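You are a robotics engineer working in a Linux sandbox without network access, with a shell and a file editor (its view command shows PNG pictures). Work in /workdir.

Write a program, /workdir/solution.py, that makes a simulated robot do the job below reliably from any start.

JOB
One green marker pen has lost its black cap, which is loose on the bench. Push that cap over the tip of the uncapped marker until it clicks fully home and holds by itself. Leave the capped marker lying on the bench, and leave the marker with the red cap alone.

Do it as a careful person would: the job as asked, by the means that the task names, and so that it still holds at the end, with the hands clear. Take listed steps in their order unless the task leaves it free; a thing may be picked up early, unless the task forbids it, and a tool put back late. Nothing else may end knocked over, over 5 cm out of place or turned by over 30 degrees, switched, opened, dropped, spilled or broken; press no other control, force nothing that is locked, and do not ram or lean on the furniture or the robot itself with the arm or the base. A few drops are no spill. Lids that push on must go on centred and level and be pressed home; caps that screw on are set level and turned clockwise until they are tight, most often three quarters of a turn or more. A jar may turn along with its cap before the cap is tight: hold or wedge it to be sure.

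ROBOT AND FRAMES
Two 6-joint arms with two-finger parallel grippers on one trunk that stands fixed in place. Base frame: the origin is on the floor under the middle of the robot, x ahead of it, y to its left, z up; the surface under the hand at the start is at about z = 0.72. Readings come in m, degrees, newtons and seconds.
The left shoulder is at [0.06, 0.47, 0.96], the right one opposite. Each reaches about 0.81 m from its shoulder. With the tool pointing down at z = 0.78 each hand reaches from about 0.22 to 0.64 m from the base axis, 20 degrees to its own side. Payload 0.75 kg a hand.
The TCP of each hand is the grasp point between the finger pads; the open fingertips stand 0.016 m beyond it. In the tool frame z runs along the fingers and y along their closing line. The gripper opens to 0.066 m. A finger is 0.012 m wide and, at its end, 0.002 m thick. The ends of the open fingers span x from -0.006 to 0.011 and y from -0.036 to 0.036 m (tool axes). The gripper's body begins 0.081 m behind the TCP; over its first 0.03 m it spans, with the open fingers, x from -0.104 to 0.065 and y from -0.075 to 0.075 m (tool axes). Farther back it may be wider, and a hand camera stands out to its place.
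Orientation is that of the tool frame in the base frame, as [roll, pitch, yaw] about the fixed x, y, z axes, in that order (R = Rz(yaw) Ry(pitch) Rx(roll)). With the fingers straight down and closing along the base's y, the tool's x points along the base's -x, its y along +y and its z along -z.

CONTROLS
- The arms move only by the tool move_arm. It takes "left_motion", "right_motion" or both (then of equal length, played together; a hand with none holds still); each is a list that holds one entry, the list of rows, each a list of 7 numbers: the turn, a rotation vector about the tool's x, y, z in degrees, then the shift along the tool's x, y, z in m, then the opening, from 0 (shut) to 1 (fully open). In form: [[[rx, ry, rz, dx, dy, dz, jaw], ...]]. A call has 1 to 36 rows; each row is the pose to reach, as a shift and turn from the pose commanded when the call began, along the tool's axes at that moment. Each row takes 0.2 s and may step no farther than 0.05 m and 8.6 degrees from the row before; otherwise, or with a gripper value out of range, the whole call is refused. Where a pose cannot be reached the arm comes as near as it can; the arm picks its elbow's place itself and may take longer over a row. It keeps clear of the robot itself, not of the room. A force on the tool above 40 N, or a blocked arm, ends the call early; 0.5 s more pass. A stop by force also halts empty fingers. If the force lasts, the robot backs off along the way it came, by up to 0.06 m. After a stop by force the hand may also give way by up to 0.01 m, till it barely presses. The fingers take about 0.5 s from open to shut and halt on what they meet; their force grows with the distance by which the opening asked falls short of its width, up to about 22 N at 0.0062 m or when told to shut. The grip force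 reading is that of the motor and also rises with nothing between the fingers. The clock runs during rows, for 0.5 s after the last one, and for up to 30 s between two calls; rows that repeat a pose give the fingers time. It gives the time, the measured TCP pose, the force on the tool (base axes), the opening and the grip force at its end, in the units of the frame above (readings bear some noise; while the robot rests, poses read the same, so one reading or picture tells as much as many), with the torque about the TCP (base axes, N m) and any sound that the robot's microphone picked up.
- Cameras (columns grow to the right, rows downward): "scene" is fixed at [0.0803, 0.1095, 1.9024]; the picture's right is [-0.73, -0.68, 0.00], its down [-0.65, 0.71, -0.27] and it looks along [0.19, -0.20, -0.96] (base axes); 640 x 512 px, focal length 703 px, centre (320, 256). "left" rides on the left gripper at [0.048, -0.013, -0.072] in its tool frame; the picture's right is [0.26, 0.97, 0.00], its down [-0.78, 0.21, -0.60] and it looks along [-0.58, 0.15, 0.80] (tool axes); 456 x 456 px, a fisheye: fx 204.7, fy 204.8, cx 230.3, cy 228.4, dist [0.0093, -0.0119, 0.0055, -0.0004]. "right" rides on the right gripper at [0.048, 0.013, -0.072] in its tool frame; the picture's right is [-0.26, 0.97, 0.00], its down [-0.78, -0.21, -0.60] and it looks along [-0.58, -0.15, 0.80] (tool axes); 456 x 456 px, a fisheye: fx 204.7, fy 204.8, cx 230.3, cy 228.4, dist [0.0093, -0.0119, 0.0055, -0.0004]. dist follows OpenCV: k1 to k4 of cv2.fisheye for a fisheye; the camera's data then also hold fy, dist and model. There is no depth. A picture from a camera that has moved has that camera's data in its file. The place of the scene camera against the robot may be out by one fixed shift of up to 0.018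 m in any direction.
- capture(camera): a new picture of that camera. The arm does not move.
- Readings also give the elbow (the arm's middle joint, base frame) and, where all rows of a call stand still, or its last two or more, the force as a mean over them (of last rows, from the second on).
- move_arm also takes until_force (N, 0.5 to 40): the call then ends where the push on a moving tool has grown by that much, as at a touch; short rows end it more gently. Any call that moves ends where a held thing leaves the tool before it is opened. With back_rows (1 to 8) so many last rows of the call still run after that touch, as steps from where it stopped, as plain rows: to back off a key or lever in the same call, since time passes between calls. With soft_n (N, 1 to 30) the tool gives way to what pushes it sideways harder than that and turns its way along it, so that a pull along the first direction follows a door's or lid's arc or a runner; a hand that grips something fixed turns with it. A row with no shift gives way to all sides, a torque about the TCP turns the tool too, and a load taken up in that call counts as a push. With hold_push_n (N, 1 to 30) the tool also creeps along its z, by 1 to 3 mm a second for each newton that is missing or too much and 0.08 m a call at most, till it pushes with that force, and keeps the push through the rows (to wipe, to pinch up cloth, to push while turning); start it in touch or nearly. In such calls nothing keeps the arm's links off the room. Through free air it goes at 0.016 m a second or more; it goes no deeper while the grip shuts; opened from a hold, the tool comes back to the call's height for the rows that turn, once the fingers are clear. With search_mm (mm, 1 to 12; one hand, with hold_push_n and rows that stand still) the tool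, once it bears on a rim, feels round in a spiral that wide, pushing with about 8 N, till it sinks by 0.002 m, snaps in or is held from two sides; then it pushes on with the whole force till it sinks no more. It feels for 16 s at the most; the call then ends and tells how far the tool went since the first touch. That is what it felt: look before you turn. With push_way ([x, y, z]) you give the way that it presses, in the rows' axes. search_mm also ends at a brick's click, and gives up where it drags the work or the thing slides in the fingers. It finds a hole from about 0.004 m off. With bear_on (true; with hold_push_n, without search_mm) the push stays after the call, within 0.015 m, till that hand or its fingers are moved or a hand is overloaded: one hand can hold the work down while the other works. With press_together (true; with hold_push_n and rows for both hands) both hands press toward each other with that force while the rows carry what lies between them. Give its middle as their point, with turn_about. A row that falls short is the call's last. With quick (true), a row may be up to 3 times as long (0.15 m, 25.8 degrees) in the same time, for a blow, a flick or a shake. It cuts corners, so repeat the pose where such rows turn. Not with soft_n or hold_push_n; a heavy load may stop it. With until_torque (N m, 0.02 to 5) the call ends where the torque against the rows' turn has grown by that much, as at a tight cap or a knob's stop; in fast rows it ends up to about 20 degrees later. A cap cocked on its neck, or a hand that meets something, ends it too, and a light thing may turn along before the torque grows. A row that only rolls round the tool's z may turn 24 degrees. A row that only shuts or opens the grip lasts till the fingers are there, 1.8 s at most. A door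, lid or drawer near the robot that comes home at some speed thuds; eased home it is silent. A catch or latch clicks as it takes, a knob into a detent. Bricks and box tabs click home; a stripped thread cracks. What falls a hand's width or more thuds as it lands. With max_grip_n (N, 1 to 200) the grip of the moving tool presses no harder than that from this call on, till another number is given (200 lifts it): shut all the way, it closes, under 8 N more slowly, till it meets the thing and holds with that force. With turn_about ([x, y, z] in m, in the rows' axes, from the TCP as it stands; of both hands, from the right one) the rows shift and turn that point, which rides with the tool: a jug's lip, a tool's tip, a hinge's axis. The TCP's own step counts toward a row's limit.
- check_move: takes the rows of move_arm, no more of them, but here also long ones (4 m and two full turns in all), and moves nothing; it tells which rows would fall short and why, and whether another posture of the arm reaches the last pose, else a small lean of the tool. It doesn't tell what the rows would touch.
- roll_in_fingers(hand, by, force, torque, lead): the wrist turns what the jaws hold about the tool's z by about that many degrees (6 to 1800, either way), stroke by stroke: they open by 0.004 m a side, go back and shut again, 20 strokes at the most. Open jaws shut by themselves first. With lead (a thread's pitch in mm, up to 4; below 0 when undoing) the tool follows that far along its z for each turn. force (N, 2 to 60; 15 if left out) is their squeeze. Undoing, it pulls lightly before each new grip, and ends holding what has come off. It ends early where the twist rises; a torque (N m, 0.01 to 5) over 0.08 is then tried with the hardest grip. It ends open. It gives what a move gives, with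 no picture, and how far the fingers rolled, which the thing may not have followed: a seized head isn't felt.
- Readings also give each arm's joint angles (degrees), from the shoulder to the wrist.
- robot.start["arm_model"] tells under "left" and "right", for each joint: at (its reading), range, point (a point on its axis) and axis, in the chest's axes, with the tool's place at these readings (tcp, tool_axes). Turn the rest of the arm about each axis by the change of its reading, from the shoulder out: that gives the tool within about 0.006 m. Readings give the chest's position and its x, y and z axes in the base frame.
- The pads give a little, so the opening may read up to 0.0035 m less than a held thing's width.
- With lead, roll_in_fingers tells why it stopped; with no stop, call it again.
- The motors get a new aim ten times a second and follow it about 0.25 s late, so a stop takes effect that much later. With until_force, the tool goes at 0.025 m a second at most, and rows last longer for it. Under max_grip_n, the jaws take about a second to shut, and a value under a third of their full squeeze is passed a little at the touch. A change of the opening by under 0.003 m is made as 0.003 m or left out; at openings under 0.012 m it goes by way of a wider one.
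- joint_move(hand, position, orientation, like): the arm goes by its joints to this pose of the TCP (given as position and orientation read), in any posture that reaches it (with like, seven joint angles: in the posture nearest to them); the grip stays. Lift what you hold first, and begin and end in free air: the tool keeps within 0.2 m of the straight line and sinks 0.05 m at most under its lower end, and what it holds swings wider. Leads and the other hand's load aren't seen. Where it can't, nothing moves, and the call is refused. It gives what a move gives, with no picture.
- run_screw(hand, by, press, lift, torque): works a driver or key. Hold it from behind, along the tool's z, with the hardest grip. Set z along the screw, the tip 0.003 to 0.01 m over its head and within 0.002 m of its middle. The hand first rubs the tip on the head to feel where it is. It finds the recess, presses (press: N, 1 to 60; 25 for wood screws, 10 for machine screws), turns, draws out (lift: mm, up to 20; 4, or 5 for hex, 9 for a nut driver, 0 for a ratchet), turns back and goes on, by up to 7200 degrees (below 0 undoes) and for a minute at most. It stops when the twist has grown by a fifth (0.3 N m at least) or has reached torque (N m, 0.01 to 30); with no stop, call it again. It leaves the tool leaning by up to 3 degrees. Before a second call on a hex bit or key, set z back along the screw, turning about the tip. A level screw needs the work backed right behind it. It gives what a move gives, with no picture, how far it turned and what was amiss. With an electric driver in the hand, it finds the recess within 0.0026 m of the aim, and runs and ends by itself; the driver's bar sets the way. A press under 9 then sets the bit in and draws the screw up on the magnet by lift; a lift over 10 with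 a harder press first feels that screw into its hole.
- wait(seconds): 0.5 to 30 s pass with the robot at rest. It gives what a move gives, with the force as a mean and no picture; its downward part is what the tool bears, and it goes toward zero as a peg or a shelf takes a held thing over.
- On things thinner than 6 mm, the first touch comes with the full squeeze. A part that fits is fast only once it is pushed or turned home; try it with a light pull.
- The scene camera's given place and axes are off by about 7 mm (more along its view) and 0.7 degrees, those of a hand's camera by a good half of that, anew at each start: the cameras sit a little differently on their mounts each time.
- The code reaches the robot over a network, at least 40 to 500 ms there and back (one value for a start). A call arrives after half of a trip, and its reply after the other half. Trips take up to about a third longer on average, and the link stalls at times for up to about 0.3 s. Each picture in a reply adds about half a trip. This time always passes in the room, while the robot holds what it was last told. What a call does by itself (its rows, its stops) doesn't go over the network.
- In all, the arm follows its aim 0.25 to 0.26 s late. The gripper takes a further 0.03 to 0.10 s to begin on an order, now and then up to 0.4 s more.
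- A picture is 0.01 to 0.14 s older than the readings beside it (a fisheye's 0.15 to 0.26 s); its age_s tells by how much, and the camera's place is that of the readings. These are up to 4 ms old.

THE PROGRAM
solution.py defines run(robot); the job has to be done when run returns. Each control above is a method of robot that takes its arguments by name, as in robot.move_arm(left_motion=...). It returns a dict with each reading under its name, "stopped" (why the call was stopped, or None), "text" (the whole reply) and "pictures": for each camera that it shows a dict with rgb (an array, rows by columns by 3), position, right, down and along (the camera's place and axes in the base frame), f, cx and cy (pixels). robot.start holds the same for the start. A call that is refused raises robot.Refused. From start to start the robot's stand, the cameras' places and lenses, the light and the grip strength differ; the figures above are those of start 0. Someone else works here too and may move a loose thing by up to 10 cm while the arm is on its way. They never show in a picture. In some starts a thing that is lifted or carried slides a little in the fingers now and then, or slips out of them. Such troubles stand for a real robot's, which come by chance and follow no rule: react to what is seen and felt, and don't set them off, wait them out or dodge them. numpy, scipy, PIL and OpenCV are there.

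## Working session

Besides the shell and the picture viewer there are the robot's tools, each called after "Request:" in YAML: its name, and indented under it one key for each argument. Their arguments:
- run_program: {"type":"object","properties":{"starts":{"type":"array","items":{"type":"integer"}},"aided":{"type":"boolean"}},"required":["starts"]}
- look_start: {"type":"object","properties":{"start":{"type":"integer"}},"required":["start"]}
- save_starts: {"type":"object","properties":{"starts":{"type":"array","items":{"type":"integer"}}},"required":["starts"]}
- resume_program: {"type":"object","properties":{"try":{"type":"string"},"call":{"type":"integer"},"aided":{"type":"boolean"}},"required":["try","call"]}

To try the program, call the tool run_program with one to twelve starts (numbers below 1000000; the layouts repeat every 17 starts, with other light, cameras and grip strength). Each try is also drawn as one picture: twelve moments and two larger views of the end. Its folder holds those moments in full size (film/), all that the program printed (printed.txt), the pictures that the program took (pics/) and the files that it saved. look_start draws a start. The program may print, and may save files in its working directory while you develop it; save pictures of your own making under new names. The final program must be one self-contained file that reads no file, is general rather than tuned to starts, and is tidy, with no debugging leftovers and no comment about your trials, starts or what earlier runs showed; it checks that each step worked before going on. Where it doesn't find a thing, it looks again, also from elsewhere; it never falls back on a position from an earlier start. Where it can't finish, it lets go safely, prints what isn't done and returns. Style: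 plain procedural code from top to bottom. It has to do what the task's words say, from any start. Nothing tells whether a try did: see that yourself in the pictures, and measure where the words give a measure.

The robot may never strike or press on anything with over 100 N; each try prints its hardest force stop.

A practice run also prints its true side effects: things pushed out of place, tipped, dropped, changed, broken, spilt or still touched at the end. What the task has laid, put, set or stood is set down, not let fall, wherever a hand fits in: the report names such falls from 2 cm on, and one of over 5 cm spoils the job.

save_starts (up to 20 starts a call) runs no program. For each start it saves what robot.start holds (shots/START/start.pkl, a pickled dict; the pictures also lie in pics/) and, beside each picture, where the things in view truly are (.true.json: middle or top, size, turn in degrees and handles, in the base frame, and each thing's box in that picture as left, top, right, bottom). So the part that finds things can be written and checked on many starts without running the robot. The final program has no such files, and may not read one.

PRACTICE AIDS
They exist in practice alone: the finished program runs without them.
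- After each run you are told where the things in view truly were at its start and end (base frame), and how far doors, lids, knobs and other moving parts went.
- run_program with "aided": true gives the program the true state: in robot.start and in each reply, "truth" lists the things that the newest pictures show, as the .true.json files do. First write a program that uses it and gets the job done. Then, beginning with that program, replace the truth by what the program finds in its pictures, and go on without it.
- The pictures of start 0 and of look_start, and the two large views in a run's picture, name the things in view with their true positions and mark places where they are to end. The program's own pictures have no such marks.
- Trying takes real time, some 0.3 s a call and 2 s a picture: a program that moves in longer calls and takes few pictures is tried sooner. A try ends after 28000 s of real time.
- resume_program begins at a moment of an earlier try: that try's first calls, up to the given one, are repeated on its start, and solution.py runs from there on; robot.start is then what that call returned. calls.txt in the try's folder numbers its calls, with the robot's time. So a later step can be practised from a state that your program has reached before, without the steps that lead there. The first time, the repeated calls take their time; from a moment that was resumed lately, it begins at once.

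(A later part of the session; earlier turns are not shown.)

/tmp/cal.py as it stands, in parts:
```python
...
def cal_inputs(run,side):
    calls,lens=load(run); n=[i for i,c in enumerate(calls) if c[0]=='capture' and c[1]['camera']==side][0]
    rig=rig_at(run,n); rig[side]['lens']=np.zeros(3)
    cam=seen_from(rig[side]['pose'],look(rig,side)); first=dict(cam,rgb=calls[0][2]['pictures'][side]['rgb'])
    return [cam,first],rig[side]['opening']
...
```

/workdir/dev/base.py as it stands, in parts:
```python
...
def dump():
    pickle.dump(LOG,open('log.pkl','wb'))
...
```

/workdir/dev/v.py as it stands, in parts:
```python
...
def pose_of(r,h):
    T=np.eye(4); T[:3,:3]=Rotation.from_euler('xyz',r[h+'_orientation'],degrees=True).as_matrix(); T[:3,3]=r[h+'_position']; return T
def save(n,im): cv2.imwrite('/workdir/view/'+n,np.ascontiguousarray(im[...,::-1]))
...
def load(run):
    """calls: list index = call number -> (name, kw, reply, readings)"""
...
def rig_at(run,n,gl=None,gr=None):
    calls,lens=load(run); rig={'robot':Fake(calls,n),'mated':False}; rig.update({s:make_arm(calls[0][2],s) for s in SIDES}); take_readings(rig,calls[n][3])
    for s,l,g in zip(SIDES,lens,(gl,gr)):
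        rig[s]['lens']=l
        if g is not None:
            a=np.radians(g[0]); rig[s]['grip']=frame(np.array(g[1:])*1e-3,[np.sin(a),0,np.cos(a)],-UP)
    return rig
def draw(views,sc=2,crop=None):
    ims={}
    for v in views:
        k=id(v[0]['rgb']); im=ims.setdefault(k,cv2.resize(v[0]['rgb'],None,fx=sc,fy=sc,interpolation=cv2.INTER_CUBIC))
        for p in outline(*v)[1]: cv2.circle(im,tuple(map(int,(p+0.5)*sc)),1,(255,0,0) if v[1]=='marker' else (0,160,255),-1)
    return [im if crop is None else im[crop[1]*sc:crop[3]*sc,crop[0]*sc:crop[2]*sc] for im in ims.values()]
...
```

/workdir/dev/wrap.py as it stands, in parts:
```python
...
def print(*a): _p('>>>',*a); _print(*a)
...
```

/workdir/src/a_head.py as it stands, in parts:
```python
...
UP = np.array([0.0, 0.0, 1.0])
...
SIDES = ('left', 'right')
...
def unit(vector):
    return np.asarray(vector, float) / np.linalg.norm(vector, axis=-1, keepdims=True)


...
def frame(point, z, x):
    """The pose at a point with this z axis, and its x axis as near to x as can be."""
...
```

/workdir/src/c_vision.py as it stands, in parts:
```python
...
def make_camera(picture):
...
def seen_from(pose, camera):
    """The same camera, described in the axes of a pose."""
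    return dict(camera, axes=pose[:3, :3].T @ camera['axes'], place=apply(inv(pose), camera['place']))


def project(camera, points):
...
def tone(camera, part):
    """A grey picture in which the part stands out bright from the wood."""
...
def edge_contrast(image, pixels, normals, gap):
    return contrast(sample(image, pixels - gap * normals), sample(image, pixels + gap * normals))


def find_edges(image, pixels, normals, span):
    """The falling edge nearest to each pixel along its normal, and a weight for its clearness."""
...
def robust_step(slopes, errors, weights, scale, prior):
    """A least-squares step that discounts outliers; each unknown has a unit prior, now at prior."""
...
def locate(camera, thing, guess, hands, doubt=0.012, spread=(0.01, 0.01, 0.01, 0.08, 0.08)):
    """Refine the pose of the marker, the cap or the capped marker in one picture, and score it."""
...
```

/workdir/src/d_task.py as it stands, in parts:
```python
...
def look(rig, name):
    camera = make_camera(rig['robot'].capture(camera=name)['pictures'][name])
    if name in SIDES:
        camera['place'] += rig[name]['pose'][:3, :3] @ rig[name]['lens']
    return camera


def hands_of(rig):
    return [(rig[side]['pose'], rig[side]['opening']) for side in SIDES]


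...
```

View /workdir/view/t9.png

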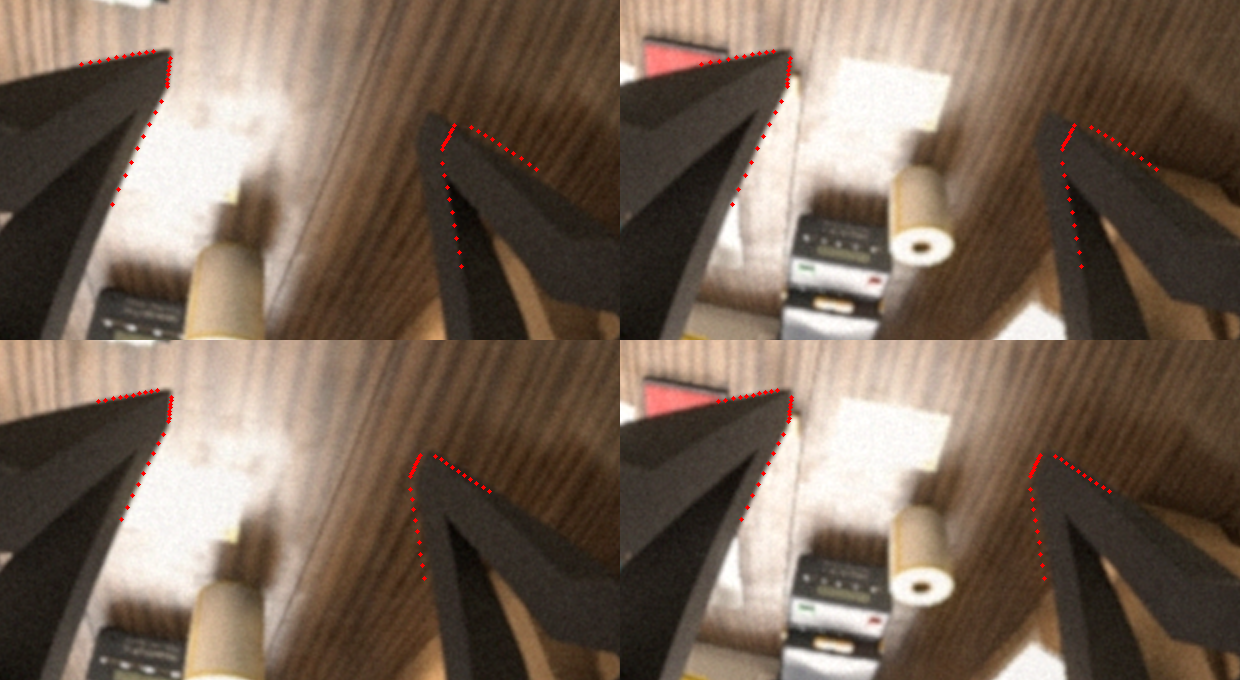

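Request:
save_starts:
  starts: [300,301,302,303,304,305,306,307,308,309,310,311,312,313,314,315,316,317,318,319]

```text
shots/300: start.pkl, pics/000_scene.true.json, pics/000_right.true.json, pics/000_left.true.json
shots/301: start.pkl, pics/000_scene.true.json, pics/000_right.true.json, pics/000_left.true.json
shots/302: start.pkl, pics/000_scene.true.json, pics/000_right.true.json, pics/000_left.true.json
shots/303: start.pkl, pics/000_scene.true.json, pics/000_right.true.json, pics/000_left.true.json
shots/304: start.pkl, pics/000_scene.true.json, pics/000_right.true.json, pics/000_left.true.json
shots/305: start.pkl, pics/000_scene.true.json, pics/000_right.true.json, pics/000_left.true.json
shots/306: start.pkl, pics/000_scene.true.json, pics/000_right.true.json, pics/000_left.true.json
shots/307: start.pkl, pics/000_scene.true.json, pics/000_right.true.json, pics/000_left.true.json
shots/308: start.pkl, pics/000_scene.true.json, pics/000_right.true.json, pics/000_left.true.json
shots/309: start.pkl, pics/000_scene.true.json, pics/000_right.true.json, pics/000_left.true.json
shots/310: start.pkl, pics/000_scene.true.json, pics/000_right.true.json, pics/000_left.true.json
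shots/311: start.pkl, pics/000_scene.true.json, pics/000_right.true.json, pics/000_left.true.json
shots/312: start.pkl, pics/000_scene.true.json, pics/000_right.true.json, pics/000_left.true.json
shots/313: start.pkl, pics/000_scene.true.json, pics/000_right.true.json, pics/000_left.true.json
shots/314: start.pkl, pics/000_scene.true.json, pics/000_right.true.json, pics/000_left.true.json
shots/315: start.pkl, pics/000_scene.true.json, pics/000_right.true.json, pics/000_left.true.json
shots/316: start.pkl, pics/000_scene.true.json, pics/000_right.true.json, pics/000_left.true.json
shots/317: start.pkl, pics/000_scene.true.json, pics/000_right.true.json, pics/000_left.true.json
shots/318: start.pkl, pics/000_scene.true.json, pics/000_right.true.json, pics/000_left.true.json
shots/319: start.pkl, pics/000_scene.true.json, pics/000_right.true.json, pics/000_left.true.json
```

Request:
save_starts:
  starts: [320,321,322,323,324,325,326,327,328,329,330,331,332,333,334,335,336,337,338,339]

```text
shots/320: start.pkl, pics/000_scene.true.json, pics/000_right.true.json, pics/000_left.true.json
shots/321: start.pkl, pics/000_scene.true.json, pics/000_right.true.json, pics/000_left.true.json
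shots/322: start.pkl, pics/000_scene.true.json, pics/000_right.true.json, pics/000_left.true.json
shots/323: start.pkl, pics/000_scene.true.json, pics/000_right.true.json, pics/000_left.true.json
shots/324: start.pkl, pics/000_scene.true.json, pics/000_right.true.json, pics/000_left.true.json
shots/325: start.pkl, pics/000_scene.true.json, pics/000_right.true.json, pics/000_left.true.json
shots/326: start.pkl, pics/000_scene.true.json, pics/000_right.true.json, pics/000_left.true.json
shots/327: start.pkl, pics/000_scene.true.json, pics/000_right.true.json, pics/000_left.true.json
shots/328: start.pkl, pics/000_scene.true.json, pics/000_right.true.json, pics/000_left.true.json
shots/329: start.pkl, pics/000_scene.true.json, pics/000_right.true.json, pics/000_left.true.json
shots/330: start.pkl, pics/000_scene.true.json, pics/000_right.true.json, pics/000_left.true.json
shots/331: start.pkl, pics/000_scene.true.json, pics/000_right.true.json, pics/000_left.true.json
shots/332: start.pkl, pics/000_scene.true.json, pics/000_right.true.json, pics/000_left.true.json
shots/333: start.pkl, pics/000_scene.true.json, pics/000_right.true.json, pics/000_left.true.json
shots/334: start.pkl, pics/000_scene.true.json, pics/000_right.true.json, pics/000_left.true.json
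shots/335: start.pkl, pics/000_scene.true.json, pics/000_right.true.json, pics/000_left.true.json
shots/336: start.pkl, pics/000_scene.true.json, pics/000_right.true.json, pics/000_left.true.json
shots/337: start.pkl, pics/000_scene.true.json, pics/000_right.true.json, pics/000_left.true.json
shots/338: start.pkl, pics/000_scene.true.json, pics/000_right.true.json, pics/000_left.true.json
shots/339: start.pkl, pics/000_scene.true.json, pics/000_right.true.json, pics/000_left.true.json
```

Request:
save_starts:
  starts: [340,341,342,343,344,345,346,347,348,349,350,351,352,353,354,355,356,357,358,359]

```text
shots/340: start.pkl, pics/000_scene.true.json, pics/000_right.true.json, pics/000_left.true.json
shots/341: start.pkl, pics/000_scene.true.json, pics/000_right.true.json, pics/000_left.true.json
shots/342: start.pkl, pics/000_scene.true.json, pics/000_right.true.json, pics/000_left.true.json
shots/343: start.pkl, pics/000_scene.true.json, pics/000_right.true.json, pics/000_left.true.json
shots/344: start.pkl, pics/000_scene.true.json, pics/000_right.true.json, pics/000_left.true.json
shots/345: start.pkl, pics/000_scene.true.json, pics/000_right.true.json, pics/000_left.true.json
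shots/346: start.pkl, pics/000_scene.true.json, pics/000_right.true.json, pics/000_left.true.json
shots/347: start.pkl, pics/000_scene.true.json, pics/000_right.true.json, pics/000_left.true.json
shots/348: start.pkl, pics/000_scene.true.json, pics/000_right.true.json, pics/000_left.true.json
shots/349: start.pkl, pics/000_scene.true.json, pics/000_right.true.json, pics/000_left.true.json
shots/350: start.pkl, pics/000_scene.true.json, pics/000_right.true.json, pics/000_left.true.json
shots/351: start.pkl, pics/000_scene.true.json, pics/000_right.true.json, pics/000_left.true.json
shots/352: start.pkl, pics/000_scene.true.json, pics/000_right.true.json, pics/000_left.true.json
shots/353: start.pkl, pics/000_scene.true.json, pics/000_right.true.json, pics/000_left.true.json
shots/354: start.pkl, pics/000_scene.true.json, pics/000_right.true.json, pics/000_left.true.json
shots/355: start.pkl, pics/000_scene.true.json, pics/000_right.true.json, pics/000_left.true.json
shots/356: start.pkl, pics/000_scene.true.json, pics/000_right.true.json, pics/000_left.true.json
shots/357: start.pkl, pics/000_scene.true.json, pics/000_right.true.json, pics/000_left.true.json
shots/358: start.pkl, pics/000_scene.true.json, pics/000_right.true.json, pics/000_left.true.json
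shots/359: start.pkl, pics/000_scene.true.json, pics/000_right.true.json, pics/000_left.true.json
```

```bash
cd /workdir && cat > dev/lens.py <<'EOF'
__name__='x'; exec(open('/tmp/cal.py').read()); __name__='__main__'
import glob,os
def cases():
    C=[]
    for d in sorted(glob.glob('shots/*')):
        st=pickle.load(open(d+'/start.pkl','rb'))
        for s in SIDES: C.append((d[6:]+s[0],[seen_from(pose_of(st,s),make_camera(st['pictures'][s]))],st[s+'_opening']))
    seen=set()
    for d in sorted(glob.glob('runs/01[569]*')+glob.glob('runs/02*'),reverse=True):
        run=os.path.basename(d); n=run.split('start')[1]
        if n in seen: continue
        seen.add(n)
        for s in SIDES: C.append(('r'+n+s[0],*cal_inputs(run,s)))
    return C
if not os.path.exists('/tmp/C.pkl'): pickle.dump(cases(),open('/tmp/C.pkl','wb'))
C=pickle.load(open('/tmp/C.pkl','rb'))
EOF
cat > /tmp/l1.py <<'EOF'
exec(open('/workdir/dev/lens.py').read())
from multiprocessing import Pool
def lo(cameras, opening, k, top, gap, pen):
    points, tangents = [], []
    for sign in (-1, 1):
        for corner, way, distances, sense in [
                ((0.0073, opening / 2 + 0.0024, 0.016), (0.2, 0.43, -1), range(2, 22, 2), 1),
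                ((0.0073, opening / 2, 0.016), (-1, 0, 0), np.arange(1.5, 9), -1),
                ((-0.0023, opening / 2, 0.016), (-0.37, 0.103, -1), range(3, 30, 3), -1)]:
            corner, way = np.multiply([corner, way], [1, sign, 1])
            points += [corner + 1e-3 * distance * way for distance in distances]
            tangents += [way * sense * sign] * len(distances)
    camera, points = cameras[0], np.array(points)
    image = np.min([tone(each, k) for each in cameras], 0)
    along = project(camera, points + 1e-4 * np.array(tangents)) - project(camera, points)
    normals = unit(np.c_[along[:, 1], -along[:, 0]])
    offsets = 1e-3 * np.mgrid[-11:12, -11:12, -14:15:2].reshape(3, -1).T
    scores = edge_contrast(image, project(camera, points - offsets[:, None]), normals, gap).clip(-0.2, top).mean(1)/top-pen*((offsets*1e3)**2@[1,1,.5])
    offset = offsets[np.argmax(scores)]
    for span in (4, 3, 2, 2):
        pixels = project(camera, points - offset)
        edges, weights = find_edges(image, pixels, normals, span)
        slopes = [((project(camera, points - offset - 1e-5 * axis) - pixels) * normals).sum(1) * 3e3
                  for axis in np.eye(3)]
        errors = ((pixels - edges) * normals).sum(1)
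        offset = offset + 0.03 * robust_step(np.transpose(slopes), errors, weights, 0.3 * span, np.zeros(3))
    m=weights*np.exp(-0.5*errors**2)
    return np.r_[offset*1e3, m.reshape(2,-1).mean(1)]
VAR=[('finger',0.5,2.5,0),('cap',0.5,2.5,0),('cap',0.25,2.5,0),('cap',0.25,2.5,0.0005),('finger',0.25,2.5,0.0005)]
def one(c):
    cv2.setNumThreads(1); return [lo(c[1],c[2],*v) for v in VAR]
with Pool() as p: R=np.array(p.map(one,C))
np.save('/tmp/R.npy',R)
sh=R[...,3:].min(-1); ref=R[np.arange(len(R)),sh.argmax(1),:3]; d=np.linalg.norm(R[...,:3]-ref[:,None],axis=-1)
print(len(C),'ref std',ref.std(0),'mean',ref.mean(0),'max',np.abs(ref).max(0))
for i,v in enumerate(VAR): print(v,'bad',(d[:,i]>2).sum(),'share pct',np.percentile(sh[:,i],[0,2,5,25,50]).round(2),'shares of bad',sh[d[:,i]>2,i].round(2))
print('cap-finger diff',np.median(R[:,3,:3]-R[:,0,:3],0),np.percentile(np.abs(R[:,3,:3]-R[:,0,:3]),90,0))
for i in np.argsort(sh[:,3])[:12]: print(C[i][0],R[i,0].round(2),R[i,3].round(2))
EOF
time python /tmp/l1.py
```

```text
210 ref std [3.157 2.566 3.966] mean [-1.044  0.038 -0.333] max [ 9.977  6.233 10.961]
('finger', 0.5, 2.5, 0) bad 6 share pct [0.27 0.45 0.59 0.82 0.88] shares of bad [0.5  0.34 0.27 0.58 0.39 0.27]
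('cap', 0.5, 2.5, 0) bad 1 share pct [0.4  0.66 0.71 0.83 0.91] shares of bad [0.4]
('cap', 0.25, 2.5, 0) bad 5 share pct [0.38 0.57 0.68 0.82 0.9 ] shares of bad [0.42 0.38 0.64 0.44 0.61]
('cap', 0.25, 2.5, 0.0005) bad 5 share pct [0.38 0.56 0.68 0.83 0.91] shares of bad [0.42 0.38 0.49 0.42 0.61]
('finger', 0.25, 2.5, 0.0005) bad 4 share pct [0.32 0.48 0.62 0.81 0.88] shares of bad [0.34 0.55 0.4  0.32]
cap-finger diff [-0.006 -0.007  0.037] [0.069 0.06  0.195]
331r [-3.41  3.21 -4.12  0.96  0.39] [-3.33  3.32 -4.22  0.95  0.38]
320r [ 1.32  5.31 -5.6   0.99  0.69] [ 2.21  6.27 -7.45  0.98  0.42]
338r [-7.36  1.66  6.04  0.99  0.78] [-6.01  3.51  2.36  0.95  0.42]
335r [-7.57 -1.46  9.27  0.96  0.73] [-5.77  0.69  2.97  0.63  0.49]
13r [-1.6   0.23  1.64  0.96  0.59] [-1.67  0.17  1.77  0.94  0.56]
314r [-3.82 -2.43  1.41  0.97  0.7 ] [-3.82 -2.44  1.47  0.97  0.56]
9r [ 2.29 -2.08  0.51  0.97  0.76] [ 3.42 -0.82 -2.55  0.98  0.61]
300r [ 2.14  2.   -6.85  0.96  0.67] [ 2.1   1.99 -6.8   0.95  0.65]
358r [-1.25  2.97  0.54  0.98  0.82] [-1.28  2.96  0.6   0.99  0.66]
3r [-3.   -0.73  8.29  0.94  0.77] [-3.02 -0.75  8.39  0.98  0.67]
12l [ 1.75  1.16 -3.07  0.92  0.34] [ 0.56  0.54 -0.64  0.88  0.67]
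334l [ 2.   -2.52 -1.72  0.79  0.71] [ 2.08 -2.53 -2.07  0.68  0.85]
real	0m38.621s
user	0m58.746s
sys	0m9.852s
```

```bash
cd /workdir && cat > /tmp/t11.py <<'EOF'
exec(open('/workdir/dev/v.py').read())
run='021_start15'; side='left'; thing='capped'
place=frame([0.309,0.063,0.734],[-1,-0.1,0.1],UP); calls,_=load(run); ims=[]
for n in range(78,85):
    if calls[n][0]!='capture' or calls[n][1]['camera']!=side: continue
    rig=rig_at(run,n); cam=look(rig,side)
    level=frame(place[:3,3],place[:3,2]*[1,1,0],UP)
    place,score=locate(cam,thing,level,hands_of(rig)); v=LAST['after']
    print(n,rig[side]['pose'][:3,3],rig[side]['pose'][:3,2],rig[side]['pose'][:3,0],place[:3,3],place[:3,2],'score %.2f'%score,LAST['sh'],LAST['x'])
    ims.append(draw(v,2,(80,0,380,330))[0])
save('t9.png',np.hstack(ims[:3]))
EOF
python /tmp/t11.py
```

```text
78 [0.339 0.067 0.811] [-0.361  0.022 -0.932] [-0.932  0.007  0.362] [0.305 0.066 0.729] [-1.    -0.014  0.018] score 0.55 [np.float64(0.4750563337403247), np.float64(0.7176829818281033)] [-0.005  0.003  0.004 -0.086  0.018  0.052]
80 [0.348 0.065 0.777] [-0.421 -0.031 -0.906] [-0.904 -0.06   0.423] [0.299 0.065 0.728] [-0.981 -0.    -0.193] score 0.53 [np.float64(0.5945482802084053), np.float64(0.5860895846856607)] [-0.001 -0.001  0.006 -0.014 -0.194  0.   ]
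82 [0.335 0.065 0.756] [-0.162 -0.001 -0.987] [-0.987 -0.009  0.162] [0.302 0.066 0.726] [-0.995 -0.025 -0.099] score 0.43 [np.float64(0.3652575859245558), np.float64(0.5288801306452313)] [-0.002  0.001 -0.003  0.024 -0.099 -0.008]
```

View /workdir/view/t9.png

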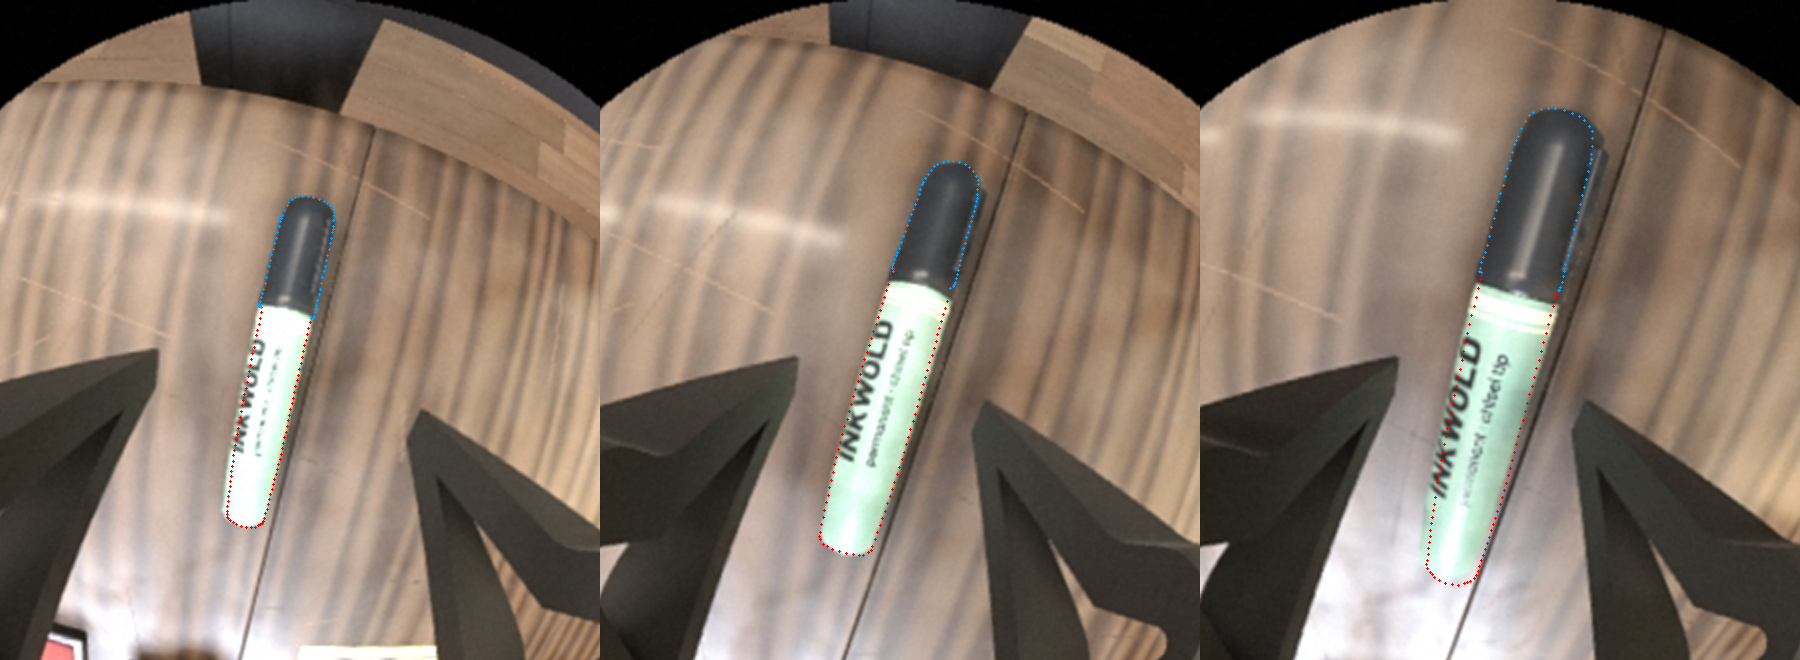

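```bash
cd /workdir && wc -l src/*.py && cat src/a_head.py && cat src/b_arms.py
```

```text
  109 src/a_head.py
  148 src/b_arms.py
  328 src/c_vision.py
  372 src/d_task.py
  957 total
"""Push the loose black cap onto the bare green marker and lay the marker back on the bench.

The right hand takes the cap and the left hand the marker. Both parts are located by fitting
their outlines in the pictures. The hands line them up low over the bench, press the cap home
and try it with a light pull.

A pose is a 4 x 4 matrix. A part's z runs along its axis: the marker's origin is its shoulder,
with z toward the nib; the cap's origin is its mouth, with z pointing out of it.
"""
import cv2
import numpy as np
from scipy.spatial.transform import Rotation

BENCH = 0.72
# After every third attempt all is set down, and the next begins with fresh grips.
ATTEMPTS = 9
UP = np.array([0.0, 0.0, 1.0])
ORIGIN = np.eye(4)
FLIP = np.diag([1.0, -1.0, -1.0, 1.0])

SIDES = ('left', 'right')
OUTWARD = {'left': 1, 'right': -1}
PART = {'left': 'marker', 'right': 'cap'}

# Rows of (place along the axis, radius).
PROFILE = {
    'marker': 1e-3 * np.array([(-92, 0), (-92, 7.3), (-90.5, 8.5), (-62, 9.9), (-1, 10), (0, 9.5),
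                               (0, 8), (15, 8), (23, 4.7), (23, 0)]),
    'cap': 1e-3 * np.array([(-47.5, 0), (-47.5, 7.4), (-45.5, 8.9), (-38, 10), (-28, 10.2),
                            (-6, 10.3), (-3, 10.5), (0, 10.5), (0, 0)]),
}
# Places along each thing that show its plain colour.
SPOTS = {
    'marker': {'marker': [-0.082, 0.006, 0.015]},
    'cap': {'cap': [-0.038, -0.024, -0.010]},
    'capped': {'marker': [-0.082], 'cap': [-0.036, -0.012]},
}
# The share of an outline that has to lie on edges for a part to count as seen.
GOOD_FIT = 0.5

# The six joints that move, and how far friction makes each one lag behind its command.
JOINTS = [0, 1, 3, 4, 5, 6]
LAG = np.radians([0.15, 1.1, 0.42, 0.25, 0.28, 0.22])

# Outer corners of a hand in its tool frame: fingertips, finger rail and both camera mounts.
HAND_CORNERS = np.array([(x, sign * y, z) for sign in (-1, 1) for x, y, z in [
    (0.003, 0.012, 0.016), (0.035, 0.075, -0.081), (-0.035, 0.075, -0.081),
    (0.065, 0.02, -0.07), (-0.104, 0.03, -0.081), (-0.104, 0.03, -0.14)]])


class Trouble(Exception):
    """A step did not work."""


# ---------------------------------------------------------------- geometry

def unit(vector):
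    return np.asarray(vector, float) / np.linalg.norm(vector, axis=-1, keepdims=True)


def heading(degrees):
    return np.array([np.cos(np.radians(degrees)), np.sin(np.radians(degrees)), 0.0])


def rotation(vector):
    return cv2.Rodrigues(np.asarray(vector, float))[0]


def turn_of(pose):
    return Rotation.from_matrix(pose[:3, :3]).as_rotvec()


def frame(point, z, x):
    """The pose at a point with this z axis, and its x axis as near to x as can be."""
    z = unit(z)
    x = unit(x - np.dot(x, z) * z)
    pose = np.eye(4)
    pose[:3] = np.c_[x, np.cross(z, x), z, point]
    return pose


def inv(pose):
    return np.linalg.inv(pose)


def apply(pose, points):
    return np.asarray(points) @ pose[:3, :3].T + pose[:3, 3]


def shifted(pose, shift):
    pose = pose.copy()
    pose[:3, 3] += shift
    return pose


def nudged(pose, change):
    """Move a pose in its own axes: three shifts, then up to three turns."""
    step = np.eye(4)
    step[:3, :3] = rotation(np.r_[change[3:], 0, 0, 0][:3])
    step[:3, 3] = change[:3]
    return pose @ step


def apart(a, b):
    """The distance and the angle, in degrees, between two poses."""
    step = inv(a) @ b
    return np.linalg.norm(step[:3, 3]), np.degrees(np.linalg.norm(turn_of(step)))


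# ---------------------------------------------------------------- arms

def make_arm(start, side):
    model = start['arm_model'][side]
    axes, chest = np.transpose(start['chest axes']), np.array(start['chest position'])
    tool = axes @ np.transpose(model['tool_axes'])
    return {'zero': np.radians(model['at'])[JOINTS], 'range': np.radians(model['range'])[JOINTS],
            'points': np.array(model['point'])[JOINTS] @ axes.T + chest,
            'axes': unit(np.array(model['axis'])[JOINTS] @ axes.T),
            'tool': frame(axes @ model['tcp'] + chest, tool[:, 2], tool[:, 0]),
            'lag': np.zeros(6), 'jaw': 1.0, 'lens': np.zeros(3), 'grip': None, 'home': None}


def forward(arm, angles):
    """The tool's pose at these joint angles, and its Jacobian."""
    pose, axes, points = np.eye(4), [], []
    for axis, point, angle in zip(arm['axes'], arm['points'], angles - arm['zero']):
        axes.append(pose[:3, :3] @ axis)
        points.append(apply(pose, point))
        joint = np.eye(4)
        joint[:3, :3] = rotation(axis * angle)
        joint[:3, 3] = point - joint[:3, :3] @ point
        pose = pose @ joint
    pose = pose @ arm['tool']
    return pose, np.hstack([np.cross(axes, pose[:3, 3] - points), axes]).T


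def inverse(arm, goal, angles):
    """Joint angles near these that give the goal pose, or None."""
    for _ in range(30):
        pose, jacobian = forward(arm, angles)
        error = np.r_[goal[:3, 3] - pose[:3, 3], turn_of(goal @ inv(pose))]
        if np.abs(error).max() < 1e-6:
            return angles
        step = np.linalg.solve(jacobian.T @ jacobian + 1e-6 * np.eye(6), jacobian.T @ error)
        angles = angles + step * min(1, 0.4 / np.abs(step).max())
    return None


def posture(arm, goal, margin=1):
    """Joint angles for a pose, some degrees clear of the limits and of a straight wrist, or None."""
    for seed in [arm['angles']] + [arm['zero'] + [0, 0, 0, 0, 0, roll] for roll in (0, 2, -2)]:
        angles = inverse(arm, goal, seed)
        if angles is not None:
            angles = (angles + np.pi) % (2 * np.pi) - np.pi
            room = min(*(angles - arm['range'][:, 0]), *(arm['range'][:, 1] - angles), angles[4] - 0.1)
            if room > np.radians(margin):
                return angles
    return None


def lowest(rig, side, tool):
    """The height of the lowest point of a hand at this pose and of what it holds."""
    points, grip = HAND_CORNERS, rig[side]['grip']
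    if grip is not None:
        ends = (-0.092, 0.048) if side == 'left' else (-0.048, 0)
        points = np.vstack([points, apply(grip, np.outer(ends, UP))])
    return apply(tool, points)[:, 2].min()


def waypoints(rig, side, target, count):
    """Joint angles that take the tool straight to the target, rising where its turn would dip."""
    arm = rig[side]
    first, last = arm['pose'], forward(arm, target)[0]
    floor = min(lowest(rig, side, first), lowest(rig, side, last))
    path = []
    for share in np.arange(1, count + 1) / count:
        angles = arm['angles'] + share * (target - arm['angles'])
        tool = forward(arm, angles)[0]
        tool[:3, 3] = first[:3, 3] + share * (last[:3, 3] - first[:3, 3])
        tool[2, 3] += max(0, floor - lowest(rig, side, tool))
        straight = inverse(arm, tool, angles)
        path.append(angles if straight is None else straight)
    return path


def take_readings(rig, reply):
    for side in SIDES:
        arm = rig[side]
        arm['pose'] = shifted(ORIGIN, reply[side + '_position'])
        arm['pose'][:3, :3] = Rotation.from_euler('xyz', reply[side + '_orientation'], True).as_matrix()
        read = np.radians(reply[side + '_joint angles'])[JOINTS]
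        exact = inverse(arm, arm['pose'], read)
        arm['angles'] = read if exact is None else exact
        arm['opening'] = reply[side + '_opening']
    heard = str(reply.get('heard'))
    if rig['mated'] and ('snap' in heard or 'pop' in heard):
        rig['latched'] = 'pop' not in heard


def play(rig, side, steps, **options):
    """Move one hand through these steps from its commanded pose; object to a stop or a lost part."""
    rows = [[*np.degrees(turn_of(step)).tolist(), *step[:3, 3].tolist(), rig[side]['jaw']] for step in steps]
    try:
        reply = rig['robot'].move_arm(**{side + '_motion': [rows]}, **options)
    except rig['robot'].Refused as refusal:
        raise Trouble(f'a move was refused: {refusal}')
    take_readings(rig, reply)
    if reply['stopped']:
        rig[side]['lag'] = np.zeros(6)
    lost = [hand for hand in SIDES if rig[hand]['grip'] is not None and rig[hand]['opening'] < 0.013]
    for hand in lost:
        rig[hand]['grip'] = None
    if lost or reply['stopped']:
        raise Trouble(f'the {PART[lost[0]]} slipped out' if lost else reply['stopped'])


def follow(rig, side, path):
    """Go through joint angles, commanding each joint ahead by as much as it will lag."""
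    arm = rig[side]
    before = aim = arm['angles']
    lag = arm['lag']
    back, steps = inv(forward(arm, aim + lag)[0]), []
    for angles in path:
        moving = np.abs(angles - aim) > 0.001
        lag, aim = np.where(moving, np.sign(angles - aim) * LAG, lag), np.where(moving, angles, aim)
        steps.append(back @ forward(arm, aim + lag)[0])
    arm['lag'] = lag
    play(rig, side, steps)
    slid = ((arm['angles'] - before) * np.sign(lag) > 0.0026) | (np.abs(aim - before) > 0.05)
    arm['lag'] = np.where(slid, lag, np.clip(aim + lag - arm['angles'], -LAG, LAG))


def reach(rig, side, goal, pace=0.02, within=0.004, tries=2):
    """Bring the tool to a pose, at most pace metres a row, correcting by the readings."""
    arm = rig[side]
    target = posture(arm, goal)
    if target is None:
        raise Trouble(f'the {side} arm cannot reach far enough')
    for _ in range(tries):
        poses = [arm['pose']] + [forward(arm, angles)[0] for angles in waypoints(rig, side, target, 8)]
        distance, angle = np.max([apart(a, b) for a, b in zip(poses, poses[1:])], 0)
        path = waypoints(rig, side, target, int(8 * max(distance / pace, angle / 5)) + 1)
        for first in range(0, len(path), 36):
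            follow(rig, side, path[first:first + 36])
        distance, angle = apart(arm['pose'], goal)
        if distance < within and angle < 1.5:
            return
    if distance > 0.025:
        raise Trouble(f'the {side} arm fell short')


def set_jaw(rig, side, jaw):
    if rig[side]['jaw'] != jaw:
        rig[side]['jaw'] = jaw
        play(rig, side, [ORIGIN] * 3)
```

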